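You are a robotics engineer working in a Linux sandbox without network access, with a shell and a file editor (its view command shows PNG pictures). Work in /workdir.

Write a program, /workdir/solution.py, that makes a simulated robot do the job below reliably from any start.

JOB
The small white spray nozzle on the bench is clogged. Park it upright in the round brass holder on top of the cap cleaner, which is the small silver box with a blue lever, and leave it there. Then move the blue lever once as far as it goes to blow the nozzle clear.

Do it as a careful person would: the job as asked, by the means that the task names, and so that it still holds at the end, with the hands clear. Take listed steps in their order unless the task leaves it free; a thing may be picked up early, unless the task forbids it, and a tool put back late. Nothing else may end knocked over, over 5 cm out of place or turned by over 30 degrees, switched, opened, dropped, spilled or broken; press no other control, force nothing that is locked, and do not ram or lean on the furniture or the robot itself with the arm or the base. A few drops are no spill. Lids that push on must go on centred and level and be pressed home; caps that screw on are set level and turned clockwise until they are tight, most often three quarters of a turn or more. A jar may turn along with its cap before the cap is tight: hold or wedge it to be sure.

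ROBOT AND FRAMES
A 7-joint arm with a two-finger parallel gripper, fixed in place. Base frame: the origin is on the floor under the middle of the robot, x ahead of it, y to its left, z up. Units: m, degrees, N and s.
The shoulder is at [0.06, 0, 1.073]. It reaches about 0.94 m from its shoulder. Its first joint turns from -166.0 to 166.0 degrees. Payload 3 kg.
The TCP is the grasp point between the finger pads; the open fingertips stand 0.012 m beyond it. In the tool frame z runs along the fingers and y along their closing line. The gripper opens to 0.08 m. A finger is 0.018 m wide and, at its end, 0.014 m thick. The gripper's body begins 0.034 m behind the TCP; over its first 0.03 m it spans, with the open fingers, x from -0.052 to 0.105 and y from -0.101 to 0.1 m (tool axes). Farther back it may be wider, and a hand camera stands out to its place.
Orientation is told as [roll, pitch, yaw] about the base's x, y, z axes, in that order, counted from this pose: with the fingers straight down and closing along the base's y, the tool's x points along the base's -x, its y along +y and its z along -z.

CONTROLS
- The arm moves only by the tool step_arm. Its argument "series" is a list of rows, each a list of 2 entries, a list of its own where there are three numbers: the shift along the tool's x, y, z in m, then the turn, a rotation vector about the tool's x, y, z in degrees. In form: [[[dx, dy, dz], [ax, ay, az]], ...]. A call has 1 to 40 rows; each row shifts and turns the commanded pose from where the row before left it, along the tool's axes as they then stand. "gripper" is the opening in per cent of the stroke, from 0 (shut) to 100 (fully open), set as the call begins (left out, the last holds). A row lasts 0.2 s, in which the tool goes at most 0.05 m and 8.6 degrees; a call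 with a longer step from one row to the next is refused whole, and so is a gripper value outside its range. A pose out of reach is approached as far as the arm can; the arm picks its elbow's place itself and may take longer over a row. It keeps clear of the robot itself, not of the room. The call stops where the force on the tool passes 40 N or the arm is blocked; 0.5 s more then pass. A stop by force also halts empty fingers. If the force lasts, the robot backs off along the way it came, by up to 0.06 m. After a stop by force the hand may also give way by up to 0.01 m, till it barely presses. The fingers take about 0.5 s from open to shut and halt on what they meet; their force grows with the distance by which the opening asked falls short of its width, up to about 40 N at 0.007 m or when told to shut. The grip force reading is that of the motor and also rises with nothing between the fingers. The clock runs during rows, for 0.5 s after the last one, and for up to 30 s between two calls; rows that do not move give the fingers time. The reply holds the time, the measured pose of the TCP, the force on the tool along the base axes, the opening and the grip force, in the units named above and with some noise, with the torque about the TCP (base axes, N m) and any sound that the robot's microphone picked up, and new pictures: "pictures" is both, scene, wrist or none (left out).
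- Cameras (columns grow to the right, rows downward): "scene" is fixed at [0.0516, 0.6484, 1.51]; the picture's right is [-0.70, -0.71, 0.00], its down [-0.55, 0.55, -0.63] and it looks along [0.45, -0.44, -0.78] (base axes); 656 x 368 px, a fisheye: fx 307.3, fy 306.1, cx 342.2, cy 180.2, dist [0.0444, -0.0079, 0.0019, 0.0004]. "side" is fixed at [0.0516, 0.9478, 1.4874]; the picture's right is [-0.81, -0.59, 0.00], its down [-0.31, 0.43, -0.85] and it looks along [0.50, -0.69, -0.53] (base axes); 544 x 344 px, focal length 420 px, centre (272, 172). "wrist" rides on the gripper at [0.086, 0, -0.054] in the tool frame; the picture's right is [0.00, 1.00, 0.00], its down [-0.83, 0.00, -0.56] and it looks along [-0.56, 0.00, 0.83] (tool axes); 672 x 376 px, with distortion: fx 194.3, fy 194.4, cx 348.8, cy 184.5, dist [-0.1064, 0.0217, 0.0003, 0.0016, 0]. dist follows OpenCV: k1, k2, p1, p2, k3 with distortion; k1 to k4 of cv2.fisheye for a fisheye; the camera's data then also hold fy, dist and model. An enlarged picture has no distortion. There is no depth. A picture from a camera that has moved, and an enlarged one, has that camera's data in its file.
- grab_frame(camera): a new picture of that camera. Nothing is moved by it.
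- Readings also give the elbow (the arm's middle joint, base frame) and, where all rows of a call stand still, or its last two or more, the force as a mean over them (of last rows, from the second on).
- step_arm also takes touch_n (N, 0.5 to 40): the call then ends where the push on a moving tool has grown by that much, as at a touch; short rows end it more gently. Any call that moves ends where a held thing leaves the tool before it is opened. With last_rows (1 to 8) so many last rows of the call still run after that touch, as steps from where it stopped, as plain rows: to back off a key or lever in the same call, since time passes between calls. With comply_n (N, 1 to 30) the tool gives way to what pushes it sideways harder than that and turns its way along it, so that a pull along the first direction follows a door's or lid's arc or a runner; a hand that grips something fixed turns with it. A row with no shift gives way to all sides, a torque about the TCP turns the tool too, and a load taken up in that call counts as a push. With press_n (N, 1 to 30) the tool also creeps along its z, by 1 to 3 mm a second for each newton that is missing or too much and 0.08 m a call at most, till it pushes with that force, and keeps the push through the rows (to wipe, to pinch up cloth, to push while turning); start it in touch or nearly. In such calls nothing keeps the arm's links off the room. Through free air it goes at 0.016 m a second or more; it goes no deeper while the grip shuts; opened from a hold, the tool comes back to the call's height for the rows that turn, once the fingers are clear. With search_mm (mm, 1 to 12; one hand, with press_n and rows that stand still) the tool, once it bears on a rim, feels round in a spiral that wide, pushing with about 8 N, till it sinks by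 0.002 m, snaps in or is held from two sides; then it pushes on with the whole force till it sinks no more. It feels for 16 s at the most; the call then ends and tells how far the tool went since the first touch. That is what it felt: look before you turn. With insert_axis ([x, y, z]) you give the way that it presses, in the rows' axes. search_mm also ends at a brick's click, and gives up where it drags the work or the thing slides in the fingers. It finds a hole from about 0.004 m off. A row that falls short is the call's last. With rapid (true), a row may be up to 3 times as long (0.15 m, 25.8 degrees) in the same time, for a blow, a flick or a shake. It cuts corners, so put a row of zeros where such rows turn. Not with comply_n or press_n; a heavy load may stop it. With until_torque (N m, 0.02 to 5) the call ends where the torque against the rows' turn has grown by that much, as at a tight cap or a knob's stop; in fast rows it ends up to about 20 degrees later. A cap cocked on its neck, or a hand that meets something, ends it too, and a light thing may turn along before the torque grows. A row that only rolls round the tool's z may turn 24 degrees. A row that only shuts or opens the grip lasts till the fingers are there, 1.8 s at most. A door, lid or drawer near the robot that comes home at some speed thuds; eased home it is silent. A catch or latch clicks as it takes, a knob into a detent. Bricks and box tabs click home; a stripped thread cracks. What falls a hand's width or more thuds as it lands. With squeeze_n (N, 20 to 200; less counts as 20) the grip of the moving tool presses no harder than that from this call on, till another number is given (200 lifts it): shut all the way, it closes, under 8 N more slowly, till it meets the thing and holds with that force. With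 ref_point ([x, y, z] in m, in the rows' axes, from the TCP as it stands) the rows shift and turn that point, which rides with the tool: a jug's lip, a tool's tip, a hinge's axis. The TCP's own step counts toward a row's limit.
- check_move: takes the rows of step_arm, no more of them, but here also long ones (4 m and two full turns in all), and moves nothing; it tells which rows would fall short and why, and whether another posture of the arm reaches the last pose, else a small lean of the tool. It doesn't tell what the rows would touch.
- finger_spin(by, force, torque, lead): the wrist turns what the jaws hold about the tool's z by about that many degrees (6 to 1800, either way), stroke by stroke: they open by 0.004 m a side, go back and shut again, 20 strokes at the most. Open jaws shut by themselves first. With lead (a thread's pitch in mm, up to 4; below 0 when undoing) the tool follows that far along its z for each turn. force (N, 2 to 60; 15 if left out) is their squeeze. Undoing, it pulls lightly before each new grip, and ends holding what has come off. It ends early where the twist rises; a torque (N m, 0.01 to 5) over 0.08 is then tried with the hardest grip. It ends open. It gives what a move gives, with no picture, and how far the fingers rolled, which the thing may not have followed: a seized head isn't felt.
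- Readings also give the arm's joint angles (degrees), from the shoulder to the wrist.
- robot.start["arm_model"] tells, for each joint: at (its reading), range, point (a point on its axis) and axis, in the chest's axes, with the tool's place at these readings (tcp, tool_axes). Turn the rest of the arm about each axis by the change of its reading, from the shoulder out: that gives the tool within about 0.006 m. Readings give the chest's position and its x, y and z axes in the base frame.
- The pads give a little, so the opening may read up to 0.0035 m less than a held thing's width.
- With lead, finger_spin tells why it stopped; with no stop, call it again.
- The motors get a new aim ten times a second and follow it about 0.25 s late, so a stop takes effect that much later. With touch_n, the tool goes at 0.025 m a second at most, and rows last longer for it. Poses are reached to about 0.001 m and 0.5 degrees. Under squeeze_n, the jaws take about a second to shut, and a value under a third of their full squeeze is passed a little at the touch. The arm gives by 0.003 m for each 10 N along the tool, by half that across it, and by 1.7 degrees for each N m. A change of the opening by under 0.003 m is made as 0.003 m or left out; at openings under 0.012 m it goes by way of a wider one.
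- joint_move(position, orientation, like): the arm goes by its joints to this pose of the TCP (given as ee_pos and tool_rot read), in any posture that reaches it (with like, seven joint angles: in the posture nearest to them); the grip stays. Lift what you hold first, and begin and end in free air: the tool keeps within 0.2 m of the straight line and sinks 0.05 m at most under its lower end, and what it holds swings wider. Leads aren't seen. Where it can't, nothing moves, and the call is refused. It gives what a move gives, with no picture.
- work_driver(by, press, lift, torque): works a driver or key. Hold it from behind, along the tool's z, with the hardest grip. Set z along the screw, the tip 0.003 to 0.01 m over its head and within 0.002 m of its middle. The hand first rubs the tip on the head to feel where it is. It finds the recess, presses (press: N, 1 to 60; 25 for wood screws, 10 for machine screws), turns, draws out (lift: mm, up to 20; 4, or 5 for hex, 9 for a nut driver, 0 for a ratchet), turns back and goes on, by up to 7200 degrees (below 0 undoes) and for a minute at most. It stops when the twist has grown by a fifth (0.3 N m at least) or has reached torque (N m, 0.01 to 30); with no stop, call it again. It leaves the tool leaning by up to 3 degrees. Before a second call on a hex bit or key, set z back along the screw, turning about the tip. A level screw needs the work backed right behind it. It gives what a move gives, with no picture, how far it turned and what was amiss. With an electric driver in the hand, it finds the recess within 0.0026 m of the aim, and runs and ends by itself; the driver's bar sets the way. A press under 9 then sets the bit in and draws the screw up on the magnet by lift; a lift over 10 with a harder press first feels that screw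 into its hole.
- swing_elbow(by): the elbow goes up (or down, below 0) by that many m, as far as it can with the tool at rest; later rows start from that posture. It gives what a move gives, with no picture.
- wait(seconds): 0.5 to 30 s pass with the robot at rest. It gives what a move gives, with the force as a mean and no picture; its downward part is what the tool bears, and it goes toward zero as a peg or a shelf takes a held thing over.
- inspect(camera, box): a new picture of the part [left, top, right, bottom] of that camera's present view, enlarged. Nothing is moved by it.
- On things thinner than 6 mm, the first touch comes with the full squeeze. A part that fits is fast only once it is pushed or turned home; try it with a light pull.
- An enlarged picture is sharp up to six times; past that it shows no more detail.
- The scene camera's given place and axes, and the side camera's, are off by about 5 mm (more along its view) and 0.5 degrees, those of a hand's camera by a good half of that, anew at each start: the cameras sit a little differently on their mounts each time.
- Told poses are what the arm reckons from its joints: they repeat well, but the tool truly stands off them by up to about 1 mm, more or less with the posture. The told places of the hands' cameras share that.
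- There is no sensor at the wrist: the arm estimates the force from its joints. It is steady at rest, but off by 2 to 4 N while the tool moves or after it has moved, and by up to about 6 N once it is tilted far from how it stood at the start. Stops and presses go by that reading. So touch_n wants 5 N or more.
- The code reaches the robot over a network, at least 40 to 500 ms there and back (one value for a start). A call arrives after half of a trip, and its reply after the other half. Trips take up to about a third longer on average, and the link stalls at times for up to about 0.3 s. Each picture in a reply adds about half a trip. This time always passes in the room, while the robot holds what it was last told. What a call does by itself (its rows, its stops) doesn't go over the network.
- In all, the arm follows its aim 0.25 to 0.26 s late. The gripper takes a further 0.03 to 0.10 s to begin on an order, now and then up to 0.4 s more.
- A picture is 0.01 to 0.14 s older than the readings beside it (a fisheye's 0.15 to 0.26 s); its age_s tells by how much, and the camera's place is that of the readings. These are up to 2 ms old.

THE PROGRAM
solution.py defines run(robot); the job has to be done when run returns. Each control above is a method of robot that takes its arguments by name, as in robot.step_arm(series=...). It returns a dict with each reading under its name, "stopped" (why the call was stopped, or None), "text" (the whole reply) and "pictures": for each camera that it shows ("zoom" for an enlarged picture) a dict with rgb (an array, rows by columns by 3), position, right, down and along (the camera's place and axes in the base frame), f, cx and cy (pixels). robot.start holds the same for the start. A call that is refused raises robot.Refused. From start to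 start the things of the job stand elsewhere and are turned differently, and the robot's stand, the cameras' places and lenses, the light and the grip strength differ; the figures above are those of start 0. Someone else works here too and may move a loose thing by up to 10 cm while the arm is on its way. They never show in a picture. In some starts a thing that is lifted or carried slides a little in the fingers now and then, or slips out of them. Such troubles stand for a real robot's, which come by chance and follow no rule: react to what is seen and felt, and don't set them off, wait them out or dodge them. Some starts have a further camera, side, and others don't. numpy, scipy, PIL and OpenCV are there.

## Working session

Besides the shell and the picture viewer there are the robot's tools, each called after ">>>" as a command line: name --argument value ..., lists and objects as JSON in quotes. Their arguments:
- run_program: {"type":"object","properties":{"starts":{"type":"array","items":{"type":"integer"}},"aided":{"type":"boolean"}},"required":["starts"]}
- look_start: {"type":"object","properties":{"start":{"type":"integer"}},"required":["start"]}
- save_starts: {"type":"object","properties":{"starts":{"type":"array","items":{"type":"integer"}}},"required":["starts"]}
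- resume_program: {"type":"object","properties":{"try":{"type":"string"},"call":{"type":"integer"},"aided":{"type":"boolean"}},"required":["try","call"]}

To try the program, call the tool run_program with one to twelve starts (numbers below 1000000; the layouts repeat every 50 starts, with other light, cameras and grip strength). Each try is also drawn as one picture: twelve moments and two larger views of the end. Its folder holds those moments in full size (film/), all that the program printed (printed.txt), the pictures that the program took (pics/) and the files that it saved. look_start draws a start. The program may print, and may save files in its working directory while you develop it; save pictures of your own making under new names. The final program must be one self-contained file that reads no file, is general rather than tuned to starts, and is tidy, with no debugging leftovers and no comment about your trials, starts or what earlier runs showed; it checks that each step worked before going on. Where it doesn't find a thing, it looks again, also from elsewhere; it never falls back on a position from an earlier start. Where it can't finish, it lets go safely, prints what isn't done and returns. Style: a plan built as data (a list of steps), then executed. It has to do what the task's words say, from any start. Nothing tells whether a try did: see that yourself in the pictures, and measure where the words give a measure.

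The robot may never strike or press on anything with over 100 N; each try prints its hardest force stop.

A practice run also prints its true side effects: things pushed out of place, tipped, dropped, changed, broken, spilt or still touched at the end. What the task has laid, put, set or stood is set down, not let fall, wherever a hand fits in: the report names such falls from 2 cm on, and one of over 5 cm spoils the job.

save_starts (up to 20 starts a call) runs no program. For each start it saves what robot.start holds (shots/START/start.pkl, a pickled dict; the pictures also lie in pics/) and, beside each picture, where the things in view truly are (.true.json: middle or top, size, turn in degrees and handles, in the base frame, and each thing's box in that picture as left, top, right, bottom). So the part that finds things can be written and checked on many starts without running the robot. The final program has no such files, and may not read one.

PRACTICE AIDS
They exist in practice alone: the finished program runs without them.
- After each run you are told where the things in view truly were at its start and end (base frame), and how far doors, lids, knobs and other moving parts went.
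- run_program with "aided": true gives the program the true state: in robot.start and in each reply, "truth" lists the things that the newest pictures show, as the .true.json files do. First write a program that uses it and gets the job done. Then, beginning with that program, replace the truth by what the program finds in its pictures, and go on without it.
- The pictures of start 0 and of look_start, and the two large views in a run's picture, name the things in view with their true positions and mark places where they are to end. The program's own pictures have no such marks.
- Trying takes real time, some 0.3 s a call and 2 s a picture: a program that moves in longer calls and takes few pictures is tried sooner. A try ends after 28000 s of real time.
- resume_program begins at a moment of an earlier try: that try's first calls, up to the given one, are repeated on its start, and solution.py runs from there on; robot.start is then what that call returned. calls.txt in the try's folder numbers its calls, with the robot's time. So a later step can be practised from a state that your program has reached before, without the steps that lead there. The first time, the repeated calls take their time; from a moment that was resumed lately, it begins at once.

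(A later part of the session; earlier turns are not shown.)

```bash
cd /workdir; cat dev/parts/20_calib.py dev/parts/30_cleaner.py dev/parts/40_map.py dev/parts/50_nozzle.py
```

```text
def search_grid(score, centre, spans, counts, rounds):
    """The best values on a grid around centre; the grid shrinks around the best in each round."""
    centre, spans = np.array(centre, float), np.array(spans, float)
    for _ in range(rounds):
        trials = centre + spans * lattice(*[np.linspace(-1, 1, n) for n in counts])
        scores = score(trials)
        centre, spans = trials[np.argmax(scores)], spans * 2.5 / (np.array(counts) - 1)
    return centre, float(scores.max())


# ---------------------------------------------------------------- the hand camera's true place

PAD_TIP, PAD_BACK, PAD_THICK = 0.0094, -0.0054, 0.0084


def camera_shift(pictures, gap):
    """Where the camera really sits, from the black pads on the open white fingers, and the match."""
    seam, t = gap / 2 + PAD_THICK, np.linspace(0.1, 0.9, 8)[:, None]
    lines = [((0.009, seam, PAD_BACK), (0.009, seam, PAD_TIP), (0, 1, 0)),
             ((0.009, seam - 0.0012, PAD_BACK), (-0.005, seam - 0.0012, PAD_BACK), (0, 0.7, -0.7)),
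             ((0.009, seam - 0.007, PAD_TIP), (0.009, seam, PAD_TIP), (0, 0, 1))]
    points = np.vstack([(a + t * np.subtract(b, a)) * (1, side, 1) for side in (-1, 1) for a, b, _ in lines])
    light = np.vstack([np.tile(n, (len(t), 1)) * (1, side, 1) for side in (-1, 1) for _, _, n in lines])
    views = [View(picture) for picture in pictures]
    for view in views:
        view.eye, view.axes = CAMERA_EYE, CAMERA_AXES

    def matcher(width):
        images = [view.logs(0.6 * width * view.scale(points[0])).mean(-1) for view in views]

        def score(shifts):
            at = points - (shifts @ CAMERA_AXES)[:, None]
            return np.mean([np.tanh(1.5 * (sample(image, view.project(at + width * light))
                                           - sample(image, view.project(at - width * light)))).mean(1)
                            for view, image in zip(views, images)], 0)
        return score

    shift, _ = search_grid(matcher(0.001), np.zeros(3), (0.009, 0.009, 0.013), (19, 19, 15), 1)
    return search_grid(matcher(0.0003), shift, (0.0015, 0.0015, 0.003), (11, 11, 11), 2)


# ---------------------------------------------------------------- the cap cleaner
# Its own frame: the origin lies on the bench under the holder, x runs along the lever's axle
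# toward the lever, y toward the clear guard at the back, z up.

PLATE = ((-0.0735, -0.0635, 0.0), (0.0735, 0.104, 0.006))
PLATE_BOLTS = lattice((-0.064, 0.064), (-0.055, 0.093), (0.011,))
HOUSING = ((-0.037, -0.037, 0.0), (0.037, 0.074, 0.060))
GUARD = ((-0.039, 0.055, 0.060), (0.039, 0.060, 0.150))
CUP_RADIUS, CUP_FLOOR, CUP_RIM = 0.0143, 0.064, 0.071
PIVOT = np.array([0.056, 0.040, 0.040])
GRIP_RADIUS, GRIP_SPAN = 0.0135, (0.05, 0.15)
LEVER_REST, LEVER_TRAVEL = 30.0, 35.0

YELLOW = np.array([0.5, 0.5, -1.0])
BLUE = np.array([-1.0, 0.0, 1.0])
RED = np.array([1.0, -0.5, -0.5])
BRIGHT = np.ones(3) / 3


def lever_line(angle):
    """The lever's direction at this angle from upright, in the cleaner's frame."""
    return np.array([0.0, -np.sin(np.radians(angle)), np.cos(np.radians(angle))])


def lever_grip(angle):
    line = lever_line(angle)
    return np.vstack([ring(PIVOT + r * line, line, radius) for r, radius in
                      ((GRIP_SPAN[0], 0.0125), (GRIP_SPAN[1] - 0.002, 0.014), (GRIP_SPAN[1], 0.012))])


def box_corners(low, high):
    return lattice(*zip(low, high))


def placed(points, poses):
    """Points of the cleaner's frame in the base frame, for poses (x, y, z, yaw)."""
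    poses = np.asarray(poses, float)[..., None, :]
    along = heading(poses[..., 3])
    return poses[..., :3] + points[:, :1] * along + points[:, 1:2] * np.cross(UP, along) + points[:, 2:] * UP


def blobs(image, sizes, count):
    """The pixels at which the image has its strongest spots of these sizes."""
    spots = np.max([ndimage.gaussian_filter(image, s) - ndimage.gaussian_filter(image, 2.2 * s) for s in sizes], 0)
    rows, columns = np.nonzero(spots == ndimage.maximum_filter(spots, 9))
    return np.c_[columns, rows][np.argsort(-spots[rows, columns])[:count]]


def spot_cleaner(views):
    """A rough pose of the cleaner in wide views, and how well they show it (0 to 1 for each view)."""
    rim = [(x, y, np.sign(x), 0) for x in (-0.073, 0.073) for y in (-0.04, -0.01, 0.02, 0.05, 0.08)]
    rim = np.array(rim + [(x, y, 0, np.sign(y)) for x in (-0.045, -0.015, 0.015, 0.045) for y in (-0.062, 0.105)])
    groups = [ring(CUP_RIM * UP, UP, 0.006, 4),
              np.array([(x, y, 0.06) for x in (-0.024, 0.024) for y in (-0.024, 0, 0.03)] + [(0, 0.03, 0.06)]),
              np.c_[rim[:, :2] - 0.01 * rim[:, 2:], np.full(len(rim), 0.006)],
              np.c_[rim[:, :2] + 0.01 * rim[:, 2:], np.zeros(len(rim))],
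              PIVOT + np.linspace(0.065, 0.13, 5)[:, None] * lever_line(LEVER_REST)]
    cuts = np.cumsum([len(group) for group in groups])[:-1]
    images = [view.logs(0.8) for view in views]

    def score(poses):
        points = placed(np.vstack(groups), poses)
        total = np.zeros(len(poses))
        for view, image in zip(views, images):
            pixels = view.project(points)
            cup, top, plate, bench, lever = np.split(sample(image, pixels), cuts, 1)
            grey = np.median(top @ YELLOW, 1)
            total += (np.clip(((cup @ YELLOW).mean(1) - grey) / 0.7, 0.35, 1)
                      * np.clip(1.3 - np.abs(top @ YELLOW) / 0.4, 0, 1).mean(1)
                      * np.clip(np.tanh(2 * (bench - plate) @ BRIGHT).mean(1), 0, 1)
                      * np.clip((lever @ BLUE - 0.2) / 0.5, 0, 1).mean(1)
                      * view.holds(pixels[:, 0]))
        return total

    found = []
    for view, image in zip(views, images):
        for colour, anchor in ((YELLOW, groups[0].mean(0)), (BLUE, groups[-1].mean(0))):
            pixels = blobs(image @ colour, (1.5, 2.5, 4), 25)
            places = np.vstack([view.on_level(pixels, view.eye[2] - drop) for drop in np.geomspace(0.15, 0.75, 15)])
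            poses = np.vstack([np.c_[places - placed(anchor[None], [0, 0, 0, yaw]), np.full(len(places), yaw)]
                               for yaw in range(0, 360, 12)])
            found += [search_grid(score, pose, (0.015, 0.015, 0.02, 10), (5, 5, 5, 5), 4)
                      for pose in poses[np.argsort(-score(poses))[:3]]]
    return max(found, key=lambda item: item[1])


def fit_cleaner(views, pose, turning):
    """The cleaner's pose from its plate and lever, what the camera is turned by (about turning degrees
    at most), and the share of the outlines that was found."""
    parts = [(box_corners(*PLATE), -BRIGHT, 72), (lever_grip(LEVER_REST), BLUE, 40)]

    def model(values, view):
        back = view.axes.T @ Rotation.from_rotvec(values[4:], degrees=True).as_matrix() @ view.axes
        return [(view.tcp + (placed(corners, values[:4]) - view.tcp) @ back, colour, count)
                for corners, colour, count in parts]

    values, shares = fit_outlines(views, model, [*pose, 0, 0, 0], [0.03, 0.03, 0.03, 10] + [turning] * 3,
                                  (0.012, 0.008, 0.005, 0.003, 0.002, 0.0015), faint=0.15)
    return values[:4], values[4:], np.mean(shares)


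def fit_cup(view, rim):
    """The middle of the holder's rim in a view from straight above, and the share of it that was found."""
    values, shares = fit_outlines([view], lambda xy, _: [(ring(np.r_[xy, rim[2]], UP, CUP_RADIUS), YELLOW, 48)],
                                  rim[:2], (0.01, 0.01), (0.005, 0.002, 0.001), faint=0.15)
    return np.r_[values, rim[2]], shares[0][0]


# ---------------------------------------------------------------- the hand's shape
# A pose is (x, y, z, azimuth, tilt): the fingers close level, and lean from straight down toward the
# azimuth, with the camera on that side. The azimuth is not wrapped, as the last joint has stops.

def tool_axes(poses):
    ahead, tilt = heading(poses[..., 3]), np.radians(poses[..., 4:5])
    x, z = ahead * np.cos(tilt) + UP * np.sin(tilt), ahead * np.sin(tilt) - UP * np.cos(tilt)
    return np.stack([x, np.cross(z, x), z], -1)


def shifted(pose, shift):
    return pose + np.r_[shift, 0, 0]


def spread(waypoints, step, turn=8.0):
    """Poses along straight lines through the waypoints, at most step (m) and turn (degrees) apart."""
    poses = [waypoints[0]]
    for a, b in zip(waypoints, waypoints[1:]):
        count = max(np.linalg.norm((b - a)[:3]) / step, np.linalg.norm((b - a)[3:]) / turn)
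        poses += list(np.linspace(a, b, int(np.ceil(count)) + 1)[1:])
    return np.array(poses)


def effort(change):
    """About how far the parts of the hand move (m) in this change of pose."""
    return np.linalg.norm(change * (1, 1, 1, 0.0015, 0.002), axis=-1)


def fingertip_drop(tilt):
    """How far the lowest corner of the fingers hangs under the TCP."""
    return 0.008 * np.abs(np.sin(np.radians(tilt))) + 0.012 * np.cos(np.radians(tilt))


def hand_balls(gap):
    """Balls that fill the hand and what its fingers sweep as they close, in the tool frame: middles, radii and
    how much room each wants."""
    def both(*offsets):
        openings = np.linspace(gap, min(gap, PICK_GAP), 1 + int(gap / 0.035))
        return [side * (opening / 2 + offset) for side in (-1, 1) for opening in openings for offset in offsets]

    parts = [(lattice((-0.006, 0.006), both(0.003, 0.0105), (0.0085,)), 0.003, 0.25),
             (lattice((-0.005, 0.005), both(0.0095), (0,)), 0.005, 0.25),
             (lattice((-0.005, 0.005), both(0.011), (-0.012,)), 0.0065, 0.5),
             (lattice((-0.005, 0.005), both(0.008, 0.019), (-0.026,)), 0.007, 0.5),
             (lattice((-0.007, 0.007), np.linspace(-0.091, 0.091, 12), (-0.046,)), 0.012, 1),
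             (lattice((0,), np.linspace(-0.08, 0.08, 9), (-0.064, -0.086)), 0.022, 1),
             (lattice((-0.041,), (-0.007, 0.007), (-0.055, -0.077)), 0.012, 1),
             (np.array([(x, y, z) for x, z in ((0.094, -0.06), (0.082, -0.068), (0.1, -0.073)) for y in (-0.01, 0.01)]), 0.009, 1),
             (np.array([(0.038, 0, -0.095), (0.063, 0, -0.085), (0, 0.092, -0.1)]), 0.014, 1),
             (np.array([(0, -0.066, -0.13)]), 0.024, 1),
             (lattice((0,), (0,), np.linspace(-0.125, -0.265, 5)), 0.048, 1)]
    return (np.vstack([middles for middles, _, _ in parts]),
            *(np.concatenate([np.full(len(part[0]), part[i]) for part in parts]) for i in (1, 2)))


# ---------------------------------------------------------------- the bench and what stands on it

CELL = 0.005
TONES = np.array([BRIGHT, YELLOW, [1.0, -1.0, 0.0]], np.float32).T


def middle(stack):
    """The median along the first axis, leaving out masked values."""
    ordered = np.sort(stack, 0)
    count = np.isfinite(stack).sum(0, keepdims=True)
    return (np.take_along_axis(ordered, np.maximum(count - 1, 0) // 2, 0)[0]
            + np.take_along_axis(ordered, np.minimum(count // 2, len(stack) - 1), 0)[0]) / 2


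def between(values, low, high):
    return np.all((values > low) & (values < high), -1)


def cleaner_distance(points):
    """Distances from points of the cleaner's frame to the cleaner."""
    boxes = [PLATE, HOUSING, GUARD, ((-0.011, -0.011, 0.06), (0.011, 0.011, CUP_RIM))]
    rods = [(PIVOT, PIVOT + 0.05 * lever_line(LEVER_REST), 0.007),
            (*(PIVOT + r * lever_line(LEVER_REST) for r in (GRIP_SPAN[0] + 0.007, GRIP_SPAN[1] - 0.007)), 0.0145)]
    distances = [np.linalg.norm(points - np.clip(points, low, high), axis=-1) for low, high in boxes]
    hub = points - PIVOT
    distances.append(np.hypot(np.maximum(np.hypot(hub[..., 1], hub[..., 2]) - 0.018, 0),
                              np.maximum(np.abs(hub[..., 0] + 0.003) - 0.017, 0)))
    for a, b, radius in rods:
        along = np.clip((points - a) @ (b - a) / ((b - a) @ (b - a)), 0, 1)
        distances.append(np.linalg.norm(points - a - along[..., None] * (b - a), axis=-1) - radius)
    return np.min(distances, 0)


class Bench:
    """The room over the bench, in the cleaner's frame, as wide views from many places show it."""

    LOW = np.array([-0.75, -0.45, 0.0])
    SHAPE = (300, 170, 54)

    def __init__(self, pose):
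        self.origin, self.yaw = pose[:3], pose[3]
        self.axes = np.array([heading(self.yaw), heading(self.yaw + 90), UP])
        self.cells = self.LOW + CELL * lattice(range(self.SHAPE[0]), range(self.SHAPE[1]), [0]).reshape(
            *self.SHAPE[:2], 3)
        self.to_cleaner = np.dstack([cleaner_distance(self.cells + (k + 0.5) * CELL * UP) for k in range(self.SHAPE[2])])
        self.front = self.bare = self.filled = self.distances = None
        self.snags = []

    def world(self, local):
        return self.origin + np.asarray(local) @ self.axes

    def local(self, points):
        return (points - self.origin) @ self.axes.T

    def measure(self, views):
        """Map what stands here: all from the bench up that no view sees the bench top through, and
        all of a strong colour that the views agree on."""
        images = [view.without_hand(view.logs(0.7) @ TONES) for view in views]

        def level(height):
            points = self.world(self.cells + height * UP)
            return np.array([sample(image, view.project(points)) for view, image in zip(views, images)])

        tops = level(0.0)
        near = between(self.cells[..., :2], (-0.3, -0.2), (0.3, 0.2))
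        gains = np.nan_to_num(middle((tops - middle(tops))[:, near].swapaxes(0, 1)))
        gains += middle(middle(tops - gains[:, None, None])[near])
        images = [image - gain for image, gain in zip(images, gains)]
        tops = level(0.0)
        steps = np.minimum(np.abs(tops[:, :, 2:] - tops[:, :, :-2]) @ (1, 2, 2), 0.5)
        edge = np.nanmean(middle(steps)[np.abs(self.cells[:, 0, 0]) < 0.4], 0)
        self.front = self.cells[0, 1 + np.nanargmax(edge * (self.cells[0, 1:-1, 1] < -0.2)), 1]
        wooden = between(tops, (-0.5, -0.05, -0.06), (0.3, 0.25, 0.2))
        bare = self.bare_parts(tops)
        self.bare = (bare.sum(0) >= 2) & (self.cells[..., 1] > self.front)
        masks = np.stack([bare, bare | ndimage.binary_opening(wooden, np.ones((1, 2, 2)))], -1).astype(np.float32)

        through = np.zeros((2, *self.SHAPE), np.uint8)
        solid = np.zeros(self.SHAPE, bool)
        for k in range(self.SHAPE[2]):
            for view, mask in zip(views, masks):
                eye = (self.local(view.eye) - self.LOW) / CELL
                grow = eye[2] / max(eye[2] - k - 0.5, 0.1)
                warp = np.array([[grow, 0, eye[1] * (1 - grow)], [0, grow, eye[0] * (1 - grow)]])
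                through[..., k] += np.moveaxis(cv2.warpAffine(
                    mask, warp, self.SHAPE[1::-1], flags=cv2.INTER_LINEAR | cv2.WARP_INVERSE_MAP), -1, 0) > 0.9
            tones = level((k + 0.5) * CELL)
            usual, seen = middle(tones), np.isfinite(tones[..., 0]).sum(0)
            alike = between(np.abs(tones - usual), -1, (0.45, 0.3, 0.2)).sum(0)
            strong = ~between(usual, (-0.6, -0.45, -0.2), (9, 0.45, 0.5))
            solid[..., k] = (through[0, ..., k] == 0) & strong & (alike >= np.maximum(4, 0.7 * seen))

        labels, _ = ndimage.label(solid, np.ones((3, 3, 3)))
        solid &= np.bincount(labels.ravel())[labels] >= 12
        grown = ndimage.binary_dilation(solid, np.ones((3, 3, 1))) & (through[0] <= 0.25 * len(views))
        solid[..., 10:] = ndimage.binary_dilation(solid | grown, np.ones((1, 1, 5)))[..., 10:]
        for k in range(self.SHAPE[2] - 2, -1, -1):
            solid[..., k] |= solid[..., k + 1] & (through[0, ..., k] <= 0.25 * len(views))
        unseen = np.cumprod(through[1] == 0, 2, dtype=bool)
        self.filled = solid | (unseen & unseen[..., 1:2])
        self.filled[self.cells[..., 1] < self.front + 0.015] = False
        self.filled[between(self.cells[..., :2], np.subtract(PLATE[0][:2], 0.018), np.add(PLATE[1][:2], (0.018, 0.008)))] = False
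        labels, _ = ndimage.label(self.filled, np.ones((3, 3, 3)))
        self.filled &= np.isin(labels, labels[..., :8])
        self.vacate(self.origin)

    def bare_parts(self, tops):
        """For each view, the cells at which it shows the bare bench top, paint stains included."""
        tops[~between(tops, (-0.7, -0.3, -0.2), (0.5, 0.35, 0.4))] = np.nan
        tops[(tops[..., 0] > 0.1) & (tops[..., 1] < -0.2)] = np.nan
        usual = middle(tops)
        alike = between(np.abs(tops - usual), -1, (0.13, 0.06, 0.045))
        steady = alike.sum(0) >= np.maximum(2, 0.5 * np.isfinite(tops[..., 0]).sum(0))
        wood = ndimage.binary_opening(steady & (usual[..., 1] > -0.06), np.ones((3, 3)))
        stained = ndimage.distance_transform_edt(~wood) * CELL < 0.05
        return ndimage.binary_opening(alike & steady & stained, np.ones((1, 2, 2)))

    def vacate(self, place):
        """Take the nozzle at this place out of the map."""
        self.filled[np.linalg.norm((self.cells - self.local(place))[..., :2], axis=-1) < 0.015, :8] = False
        self.distances = np.minimum(ndimage.distance_transform_edt(~self.filled) * CELL, self.to_cleaner)

    def distance(self, points):
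        """How far these points are from the cleaner and all else that stands on the bench."""
        index = (self.local(points) - self.LOW) / CELL - (0, 0, 0.5)
        return ndimage.map_coordinates(self.distances, np.moveaxis(index, -1, 0), order=1, mode="nearest")

    def room(self, poses, gap, load=None):
        """The free room around the hand at each pose; load is the middle of a held nozzle in the tool frame.
        Near a pose at which the hand has snagged there is less room than the map shows."""
        middles, radii, wants = hand_balls(gap)
        if load is not None:
            middles, radii, wants = np.vstack([middles, load]), np.r_[radii, 0.009], np.r_[wants, 0.4]
        points = poses[..., None, :3] + middles @ tool_axes(poses).swapaxes(-1, -2)
        over = np.where(wants == 1, 2 * (points[..., 2] - self.origin[2] - radii) + 0.008, 1)
        room = np.minimum((self.distance(points) - radii) / wants, over).min(-1)
        return room - sum(0.01 * np.exp(-(effort(wrap(poses - snag)) / 0.03) ** 2) for snag in self.snags)

    def in_sight(self, eyes, place):
        """Whether nothing stands between each eye and the place."""
        lengths = np.linalg.norm(eyes - place, axis=-1, keepdims=True)
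        shares = np.minimum(np.linspace(0.025, 0.22, 26) / lengths, 1)
        return self.distance(place + (eyes - place)[..., None, :] * shares[..., None]).min(-1) > 0.007


# ---------------------------------------------------------------- the nozzle
# A short white prism. The red outlet on its side sits nearer to the top than to the foot.

NOZZLE_RADIUS, NOZZLE_HALF = 0.0072, 0.0075
OUTLET_RADIUS, OUTLET_RISE, OUTLET_SPAN = 0.0047, 0.0015, (0.0066, 0.0086)


def nozzle_parts(centre, axis, view):
    """The nozzle's body and the end face that is turned to the view."""
    rim = ring(np.zeros(3), axis, 1.0)
    near = axis * np.sign((view.eye - centre) @ axis + 1e-9)
    face = rim * (NOZZLE_RADIUS - 0.0011) + near * NOZZLE_HALF
    shoulder = rim * NOZZLE_RADIUS + near * (NOZZLE_HALF - 0.0011)
    return [(centre + np.vstack([face, shoulder, -shoulder, -face]), None, 56), (centre + face, None, 28)]


def white_spots(views, level):
    """Places on this level at which the wide views show a small white thing, likeliest first."""
    images = [view.without_hand(view.logs(0.6)) for view in views]
    places = np.vstack([view.on_level(blobs(np.nan_to_num(image[..., 2], nan=6.0), (2, 3, 4.5), 150), level)
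                        for view, image in zip(views, images)])
    probes = np.vstack([ring(np.zeros(3), UP, radius, count) for radius, count in ((0.003, 4), (0.0165, 12), (0.011, 8))])
    scores = []
    for view, image in zip(views, images):
        colours = sample(image, view.project(places[:, None] + probes))
        core, around = colours[:, :4].mean(1), np.sort(colours[:, 4:16, 2], 1)
        bench = np.nanmedian(colours[:, 4:16] @ BRIGHT)
        step = np.clip(core[:, 2] - around[:, -3], 0, 0.45)
        white = np.clip(1.6 - np.abs(core @ YELLOW - 0.07) / 0.25, 0, 1) * np.clip(1.6 - np.abs(core @ RED) / 0.25, 0, 1)
        on_black = np.clip(np.median(colours[:, 16:] @ YELLOW, 1) / 0.2, 0.4, 1)
        scores.append(np.nan_to_num(step * white * on_black * np.clip((core @ BRIGHT - bench + 0.5) / 0.5, 0, 1)))
    scores = np.sort(scores, 0)[::-1]
    scores = np.average(scores[:4], 0, (3, 3, 1, 1)[:len(views)])
    spots = []
    for i in np.argsort(-scores)[:400]:
        if scores[i] > 0.05 and all(np.linalg.norm(places[i] - place) > 0.018 for place, _ in spots):
            spots.append((places[i], scores[i]))
    return spots


def match_nozzle(view, centre, axes, span):
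    """For each axis, how well the edges in a close view suit a nozzle within span of centre, and at which pixel."""
    scale = view.scale(centre)
    logs = view.logs(max(0.7, 0.00015 * scale))
    gap, results = max(1.2, 0.0003 * scale), []
    for axis in axes:
        edges = [outline(view.project(corners), count) for corners, _, count in nozzle_parts(centre, axis, view)]
        points, normals = (np.vstack(part) for part in zip(*edges))

        def score(shifts):
            at = points + shifts[:, None]
            across = sample(logs, at + gap * normals) - sample(logs, at - gap * normals)
            along = sample(logs, at + gap * normals[:, ::-1] * (1, -1)) - sample(logs, at - gap * normals[:, ::-1] * (1, -1))
            step = np.maximum(np.abs(across).max(-1) - np.abs(along).max(-1), 0)
            return (step / (step + 0.05)).mean(1)

        count = 2 * int(span / 0.0005) + 1
        shift, _ = search_grid(score, (0, 0), (span * scale,) * 2, (count, count), 1)
        shift, best = search_grid(score, shift, (0.0004 * scale,) * 2, (5, 5), 1)
        results.append((best, view.project(centre) + shift))
    return results


def centre_on_white(view, place, span):
    """The place, moved on its level to the middle of the white spot that a close view shows within span."""
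    scale = view.scale(place)
    blue = view.logs(1.0)[..., 2]
    pixels = view.project(place) + scale * span * lattice(*[np.linspace(-1, 1, 31)] * 2)
    core, around = (sample(blue, pixels[:, None] + scale * ring(np.zeros(3), UP, radius, 12)[:, :2])
                    for radius in (0.0045, 0.0125))
    score = np.sort(core, 1)[:, 3:].mean(1) - np.sort(around, 1)[:, 4:-1].mean(1)
    return view.on_level(pixels[np.argmax(score)], place[2])[0]


def meeting_point(views, pixels, guess, trust):
    """Where the rays through these pixels meet; trust weighs the guess against them."""
    lhs, rhs = trust * np.eye(3), trust * guess
    for view, pixel in zip(views, pixels):
        ray = unit(view.rays(pixel)[0])
        across = np.eye(3) - np.outer(ray, ray)
        lhs, rhs = lhs + across, rhs + across @ view.eye
    return np.linalg.solve(lhs, rhs)


def fit_nozzle(views, centre, axis, leeway):
    """The nozzle's middle and axis, refined; leeway is for x, y, z (m) and for heading and slope (degrees)."""
    side = unit(np.cross(UP, axis) + 1e-6 * views[0].tool[:, 1])

    def pose(values):
        return values[:3], Rotation.from_rotvec(values[3] * UP + values[4] * side, degrees=True).apply(axis)

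    values, shares = fit_outlines(views, lambda values, view: nozzle_parts(*pose(values), view),
                                  [*centre, 0, 0], leeway, (0.001, 0.0006, 0.0006), faint=0.05)
    return (*pose(values), float(np.mean(np.array(shares) @ (0.67, 0.33))))


def find_pose(views, place):
    """The nozzle near this place in close views: its middle, its axis (either way) and how well it fits."""
    axes = [UP, *heading(np.arange(0, 180, 12))]
    matches = [match_nozzle(view, centre_on_white(view, place, 0.015), axes, 0.0045) for view in views]
    totals = np.mean([[best for best, _ in match] for match in matches], 0)
    fits = []
    for i in (0, 1 + int(np.argmax(totals[1:]))):
        centre = meeting_point(views, [match[i][1] for match in matches], place, 0.002)
        centre, axis, share = fit_nozzle(views, centre, axes[i], (0.003, 0.003, 0.003, 10, 3 if i else 0.01))
        fits.append((centre, axis, (share + totals[i]) / 2))
    return fits


def find_outlet(views, centre, axis):
    """How well the red in the views suits an outlet nearer to the end at +axis and at -axis, and its direction."""
    reds = [view.logs(0.8) @ RED for view in views]
    best = {1: (0.0, None), -1: (0.0, None)}
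    for sign in best:
        for out in ring(np.zeros(3), axis, 1.0, 72):
            both = either = 0
            for view, red in zip(views, reds):
                half = int(0.014 * view.scale(centre))
                corner = np.round(view.project(centre)).astype(int) - half
                seen = cv2.getRectSubPix(red.astype(np.float32), (2 * half + 1,) * 2, tuple(corner + float(half))) > 0.8
                mask = np.zeros(seen.shape, np.uint8)
                disc = np.vstack([ring(centre + sign * OUTLET_RISE * axis + r * out, out, OUTLET_RADIUS, 12)
                                  for r in OUTLET_SPAN])
                layers = [(nozzle_parts(centre, axis, view)[0][0], 0), (disc, 1)]
                for corners, value in layers[::1 if unit(view.eye - centre) @ out > 0 else -1]:
                    hull = cv2.convexHull(((view.project(corners) - corner) * 8).astype(np.int32))
                    cv2.fillConvexPoly(mask, hull, value, shift=3)
                both += np.sum(seen & (mask > 0))
                either += np.sum(seen | (mask > 0)) + (0.002 * view.scale(centre)) ** 2
            if both / either > best[sign][0]:
                best[sign] = (both / either, out)
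    return best
```

```bash
cd /workdir; cat dev/parts/90_dev.py dev/build.sh dev/sum.sh dev/f.sh dev/ed.py dev/lib.py; ls runs* tries* 2>/dev/null | tail -20; ls
```

```text
# ================= development tail
import pickle, time, traceback
_L = open("log.txt", "w")
_T = {}
_REC = []
_S = {"t": 0}
np.set_printoptions(precision=4, suppress=True, linewidth=200)
def LOG(*a):
    print(f"[{_S['t']:6.1f}]", *a, file=_L, flush=True)
def _mm(v): return (np.asarray(v) * 1e3).round(1).tolist()
class _Robot:
    def __init__(s, r):
        s.r = r; s.start = r.start; s.Refused = r.Refused; s.n = 0; s.truth(r.start)
    def truth(s, rep):
        t = rep.get("truth")
        if t:
            _T.update({x["name"]: x for x in (t if isinstance(t, list) else t["things"])})
    def __getattr__(s, name):
        def call(**kw):
            rep = getattr(s.r, name)(**kw); s.n += 1; s.truth(rep); _S["t"] = rep.get("time_s", _S["t"])
            if name == "swing_elbow":
                LOG("   swing", kw, rep["ee_pos"], rep["tool_rot"], rep["joint angles"], rep["stopped"] or "")
            elif name == "step_arm":
                o = {k: v for k, v in kw.items() if k not in ("series", "pictures")}
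                LOG("   call", s.n, len(kw["series"]), o, rep["ee_pos"], rep["tool_rot"], "F", rep["wrist_force"], "gap", rep["finger_gap"], rep["joint angles"], rep["stopped"] or "",
                    *[l for l in rep["text"].split("\n") if "heard" in l or "short" in l])
            elif name == "wait":
                LOG("   wait F", rep["wrist_force"], {k: v for k, v in _T.get("cap cleaner air lever", {}).items() if "turn" in k or "angle" in k or "at" == k})
            elif rep.get("pictures"):
                p = dict(list(rep["pictures"].values())[0]); p["rgb"] = cv2.imencode(".png", np.asarray(p["rgb"], np.uint8))[1]
                _REC.append(dict(n=s.n, tag=_S.get("tag"), pic=p, mount=_S["job"].arm.mount.copy(), truth=_T.get("clogged nozzle")))
                LOG("   pic", len(_REC) - 1, name)
            return rep
        return call
def _wrap(owner, name, show=None):
    f = owner[name] if isinstance(owner, dict) else getattr(owner, name)
    def g(*a, **k):
        old = _S.get("tag"); t = time.process_time()
        if owner is Job: _S["tag"] = name; _S["job"] = a[0]; LOG(">", name)
        try:
            r = f(*a, **k)
        except Trouble as e:
            LOG("! ", name, e); raise
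        finally:
            _S["tag"] = old
        if show:
            try: LOG("= ", name, show(r, *a), f"cpu {time.process_time() - t:.1f}")
            except Exception as e: LOG("= ", name, "??", e)
        return r
    if isinstance(owner, dict): owner[name] = g
    else: setattr(owner, name, g)
    return f, g
def _tn(c):
    t = _T.get("clogged nozzle")
    return f"err{_mm(c - t['centre'])}t{t.get('tilt')}" if t else ""
def _loc(p): return _mm(_S["job"].bench.local(p[:3]))
def _pose(p): j = _S["job"]; return _loc(p), round(p[3] - j.bench.yaw) % 360, round(p[4])
G = globals()
_wrap(G, "spot_cleaner", lambda r, *a: r)
_wrap(G, "fit_cleaner", lambda r, *a: r)
_wrap(G, "camera_shift", lambda r, *a: r)
_wrap(G, "fit_cup", lambda r, v, rim: (_mm(r[0] - rim), r[1], _mm(r[0] - _T["cap cleaner spigot"]["top"]) if "cap cleaner spigot" in _T else ""))
_wrap(G, "find_pose", lambda r, *a: [(_loc(c), ax.round(2).tolist(), round(float(m), 2), _tn(c)) for c, ax, m in r])
_wrap(G, "find_outlet", lambda r, *a: {k: (round(float(v[0]), 2), None if v[1] is None else v[1].round(1).tolist()) for k, v in r.items()})
_wrap(Planner, "way", lambda r, s, g: (_pose(r[-1]), "room", _mm(s.room(r[[0, -1]])), _mm(s.rate(r[None])[1]), "z", [int(_loc(p)[2]) for p in r]))
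_map = {}
for _n, _sh in dict(find_cleaner=None, map_bench=lambda r, j: (j.bench.front, j.cleaner), measure_holder=None, find_nozzle=None, present_nozzle=None, pick_up=None, park=None,
                    check_parked=None, work_lever=None, clear_hand=None, let_go=None, take=None, set_down=None, look_round=None, survey=None,
                    examine=lambda r, j, p: (_loc(p), r and (_loc(r.centre), r.top.round(2).tolist())),
                    white_things=lambda r, *a: [np.round(_loc(p)).astype(int).tolist() for p in r[:6]],
                    choose_grasp=lambda r, j: (_pose(r.pose), int(r.moves), 'gap', _mm(r.gap), 'room', _mm(j.bench.room(r.pose, r.gap)), round(float(r.cost), 2)),
                    check_place=lambda r, j: (_mm(r - j.nozzle.centre), _tn(r)),
                    check_load=lambda r, j: (_mm(j.load.centre), _tn(j.arm.pose[:3] + j.arm.axes @ j.load.centre)),
                    lower_and_release=lambda r, *a: r).items():
    _f, _g = _wrap(Job, _n, _sh); _map[_f] = _g
PLAN = [s._replace(action=_map[s.action], after_failure=_map[s.after_failure]) for s in PLAN]
_fit = fit_nozzle
def fit_nozzle(views, *a):
    r = _fit(views, *a)
    if len(views) == 1: LOG("   fit1", r[1].round(2), round(r[2], 2))
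    return r
_match = match_nozzle
def match_nozzle(view, c, axes, span):
    r = _match(view, c, axes, span)
    if len(axes) == 1: LOG("   match1", round(r[0][0], 2))
    return r
_run = run
_print = print
_P = []
def print(*a, **k):
    if k: return _print(*a, **k)
    _P.append(a[0]); LOG("P ", *a)
def run(robot):
    try:
        _run(_Robot(robot))
    except Exception:
        traceback.print_exc(); traceback.print_exc(file=_L); _L.flush()
    j = _S["job"]
    _print(_S["t"], len(_P) - 1, _P[-1][-30:] if _P else "")
    pickle.dump(dict(rec=_REC, cleaner=j.cleaner, rim=j.rim, truth=_T, filled=None if j.bench is None else np.packbits(j.bench.filled)), open("data.pkl", "wb"))
#!/bin/bash
cd /workdir/dev/parts
if [ "$1" = final ]; then cat [0-8]*.py > /workdir/solution.py; else cat [0-9]*.py > /workdir/solution.py; fi
python3 -c "import ast;ast.parse(open('/workdir/solution.py').read())" && wc -l /workdir/solution.py
#!/bin/bash
# usage: sum.sh RUN[_startN] [pattern] [width] [lines]
case $1 in *_start*) G=/workdir/runs/$1;; *) G=/workdir/runs/$1_start*;; esac
P='\] (P |=  (choose_grasp|examine))|Error'
for d in $G; do echo "== ${d##*/}"; grep -E "${2:-$P}" $d/log.txt | sed 's/ cpu.*//; s/np.float64//g; s/\([0-9][0-9]\)\.[0-9]\b/\1/g; s/the force on the tool changed by as much as was asked/touch/; s/, / /g' | cut -c1-${3:-150} | head -${4:-40}; done
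f () 
{ 
    awk -v a=$2 -v b=$3 '{t=substr($0,2,6)+0} t>=a&&t<=b' runs/$1/log.txt | grep -vE "pic |match1|fit1|\] > " | sed 's/ cpu.*//; s/np.float64//g; s/\([0-9][0-9]\)\.[0-9]\b/\1/g; s/the force on the tool changed by as much as was asked.*/touch/; s/, / /g' | cut -c1-200;
    echo
}
def ed(p,*pairs):
    p='/workdir/dev/parts/'+p;s=open(p).read()
    for a,b in zip(pairs[::2],pairs[1::2]):
        if isinstance(a,tuple):
            assert s.count(a[0])==1,(a[0],s.count(a[0]));i=s.index(a[0]);j=s.index(a[1],i+1) if a[1] else len(s);s=s[:i]+b+s[j:]
        else:
            assert s.count(a)==1,(a,s.count(a));s=s.replace(a,b)
    open(p,'w').write(s)
import glob, pickle, json, sys, numpy as np, cv2, time
np.set_printoptions(precision=4,suppress=True,linewidth=170)
for f in sorted(glob.glob('/workdir/dev/parts/[0-8]*.py')): exec(compile(open(f).read(),f,'exec'))
SURV=[0,1,5,7,9,16,21,28,29,39]
def load(s): return pickle.load(open(f'/workdir/runs/011_start{s}/data.pkl','rb'))
def truth(rep): return {t['name']:t for t in (rep['truth'] if isinstance(rep['truth'],list) else rep['truth']['things'])}
def alltruth(data):
    T={}
    for tag,r in data:
        if r.get('truth'): T.update(truth(r))
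    return T
def pic(rep): return rep['pictures'].get('zoom') or rep['pictures']['wrist']
def draw(view,parts,col=(0,255,0),im=None,k=1):
    im=cv2.resize(view.rgb,None,fx=k,fy=k,interpolation=cv2.INTER_CUBIC) if im is None else im
    for c in parts:
        h=cv2.convexHull(((view.project(c[0] if isinstance(c,tuple) else c)+.5)*k-.5).astype(np.float32))
        cv2.polylines(im,[(h*16).astype(np.int32)],True,col,1,cv2.LINE_AA,4)
    return im
def mont(ims,cols,out='/tmp/m.png',sc=1):
    ims=[cv2.resize(i,None,fx=sc,fy=sc,interpolation=cv2.INTER_AREA if sc<1 else cv2.INTER_CUBIC) if sc!=1 else i for i in ims]
    ims=[np.dstack([i]*3) if i.ndim==2 else i for i in ims]
    h=max(i.shape[0] for i in ims);w=max(i.shape[1] for i in ims)
    W=np.zeros((h*((len(ims)+cols-1)//cols),w*cols,3),np.uint8)
    for k,i in enumerate(ims): W[h*(k//cols):h*(k//cols)+i.shape[0],w*(k%cols):w*(k%cols)+i.shape[1]]=i
    cv2.imwrite(out,W[...,::-1])
def crop(view,im,P,w,k=1):
    u,v=((view.project(np.array(P))+.5)*k).astype(int);im=cv2.copyMakeBorder(im,w*3,w*3,w*3,w*3,0);return im[max(v+2*w,0):v+4*w,max(u+2*w,0):u+4*w].copy()
def frame_of(T):
    sp=np.array(T['cap cleaner spigot']['top']);a=np.radians(T['cap cleaner spigot']['yaw']+90);U=np.array([np.cos(a),np.sin(a),0])
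    U2=np.array(T['cap cleaner air lever']['axis'])
    if U@U2<0.9: U=U2/np.linalg.norm(U2)
    return np.array([sp[0],sp[1],.88]),U,np.cross(UP,U)
def jet(x): return cv2.applyColorMap(np.clip(np.nan_to_num(x)*255,0,255).astype(np.uint8),cv2.COLORMAP_TURBO)[...,::-1]
def top(a): return np.ascontiguousarray(a.swapaxes(0,1)[::-1])
def mount_of(D): return np.r_[camera_shift([pic(r) for t,r in D[:4]],.08)[0],0,0,0]
def run_data(name):
    d=pickle.load(open(glob.glob(f'/workdir/runs/{name}/data.pkl')[0],'rb'))
    for r in d['rec']:
        r['pic']['rgb']=cv2.imdecode(r['pic']['rgb'],1); r['view']=View(r['pic'],r['mount'])
    return d
def bench_of(d):
    B=Bench(d['cleaner']);B.filled=np.unpackbits(d['filled'])[:np.prod(B.SHAPE)].reshape(B.SHAPE).astype(bool);B.front=-.243;B.vacate(B.origin);return B
def label(im,t): im=np.ascontiguousarray(im);cv2.putText(im,str(t),(4,24),0,.8,(255,0,255),2);return im
class Fake:
    def __init__(s,n): s.start=pickle.load(open(f'/workdir/shots/{n%50}/start.pkl','rb'))
def job_of(name,n,ee,rot,q,gap=.026):
    d=run_data(name);j=Job(Fake(n));j.cleaner=d['cleaner'];j.rim=d['rim'];j.bench=bench_of(d)
    j.arm.note({'ee_pos':ee,'tool_rot':rot,'joint angles':q,'finger_gap':gap,'wrist_force':[0,0,0]},j.arm.unwrap(rot[2]+180,np.array(ee)));return j
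011_start39
011_start5
011_start7
011_start9
012_start2
013_start1
013_start16
013_start18
013_start28
013_start29
013_start7
014_start21
015_start21
016_start0
017_start1
017_start18
017_start26
017_start28
017_start29
017_start7
dev
pics
runs
shots
solution.py
start0
tab.py
```

```bash
cd /workdir; cat dev/t_p.py; for r in 017_start1 017_start7 017_start18 017_start26 017_start28 017_start29; do echo $r; grep -E "check_parked|pic " runs/$r/log.txt | grep -A2 check_parked | grep pic | awk '{print $4}' | tr '\n' ' '; echo; done
```

```text
from lib import *
ims=[]
for a in sys.argv[1:]:
    n,ks=a.split(':');d=run_data(n);B=Bench(d['cleaner'])
    for k in ks.split(','):
        r=d['rec'][int(k)];v=r['view'];c=np.array(r['truth']['centre']) if r['truth'] else d['rim']
        ims.append(label(crop(v,v.rgb,c,150),f"{n[9:]}:{k}"));print(n,k,r['tag'],(B.local(v.eye)*1e3).round(),(B.local(c)*1e3).round(1))
mont(ims,4)
017_start1
36 37 38 39 40 41 43 44 45 46 
017_start7
40 41 42 43 
017_start18
34 35 36 37 
017_start26
46 47 48 49 67 68 69 70 
017_start28
47 48 49 50 61 62 63 64 75 76 77 78 120 121 122 123 161 162 163 164 175 176 177 178 
017_start29
48 49 50 51 
```

```bash
cd /workdir/dev; python3 t_p.py 017_start1:36,37,38,39 017_start7:40,41 017_start18:34,35 017_start26:46,47 017_start28:47,48 017_start29:48,49 017_start28:61,62
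```

```text
017_start1 36 examine [ -1.   0. 233.] [-1.1 -0.7 70.9]
017_start1 37 examine [-105.  -64.  177.] [-1.1 -0.7 70.9]
017_start1 38 examine [ -2.  -1. 234.] [-1.1 -0.7 70.9]
017_start1 39 examine [-105.  -64.  177.] [-1.1 -0.7 70.9]
017_start7 40 examine [ -1.   1. 238.] [ 0.3  0.7 71.6]
017_start7 41 examine [-106.  -63.  181.] [ 0.3  0.7 71.6]
017_start18 34 examine [  1.   0. 231.] [-1.1 -1.1 70.8]
017_start18 35 examine [-104.  -61.  174.] [-1.1 -1.1 70.8]
017_start26 46 examine [ -2.  -1. 231.] [-0.3 -1.1 70.5]
017_start26 47 examine [-103.  -62.  176.] [-0.3 -1.1 70.5]
017_start28 47 examine [ -3.  -0. 233.] [-1.7 -0.9 71.7]
017_start28 48 examine [110. 115. 210.] [-1.7 -0.9 71.7]
017_start29 48 examine [ -1.  -2. 235.] [ 0.9 -0.  70.8]
017_start29 49 examine [-107.  -61.  179.] [ 0.9 -0.  70.8]
017_start28 61 examine [ -3.   0. 233.] [-1.7 -0.9 71.7]
017_start28 62 examine [111. 115. 211.] [-1.7 -0.9 71.7]
```

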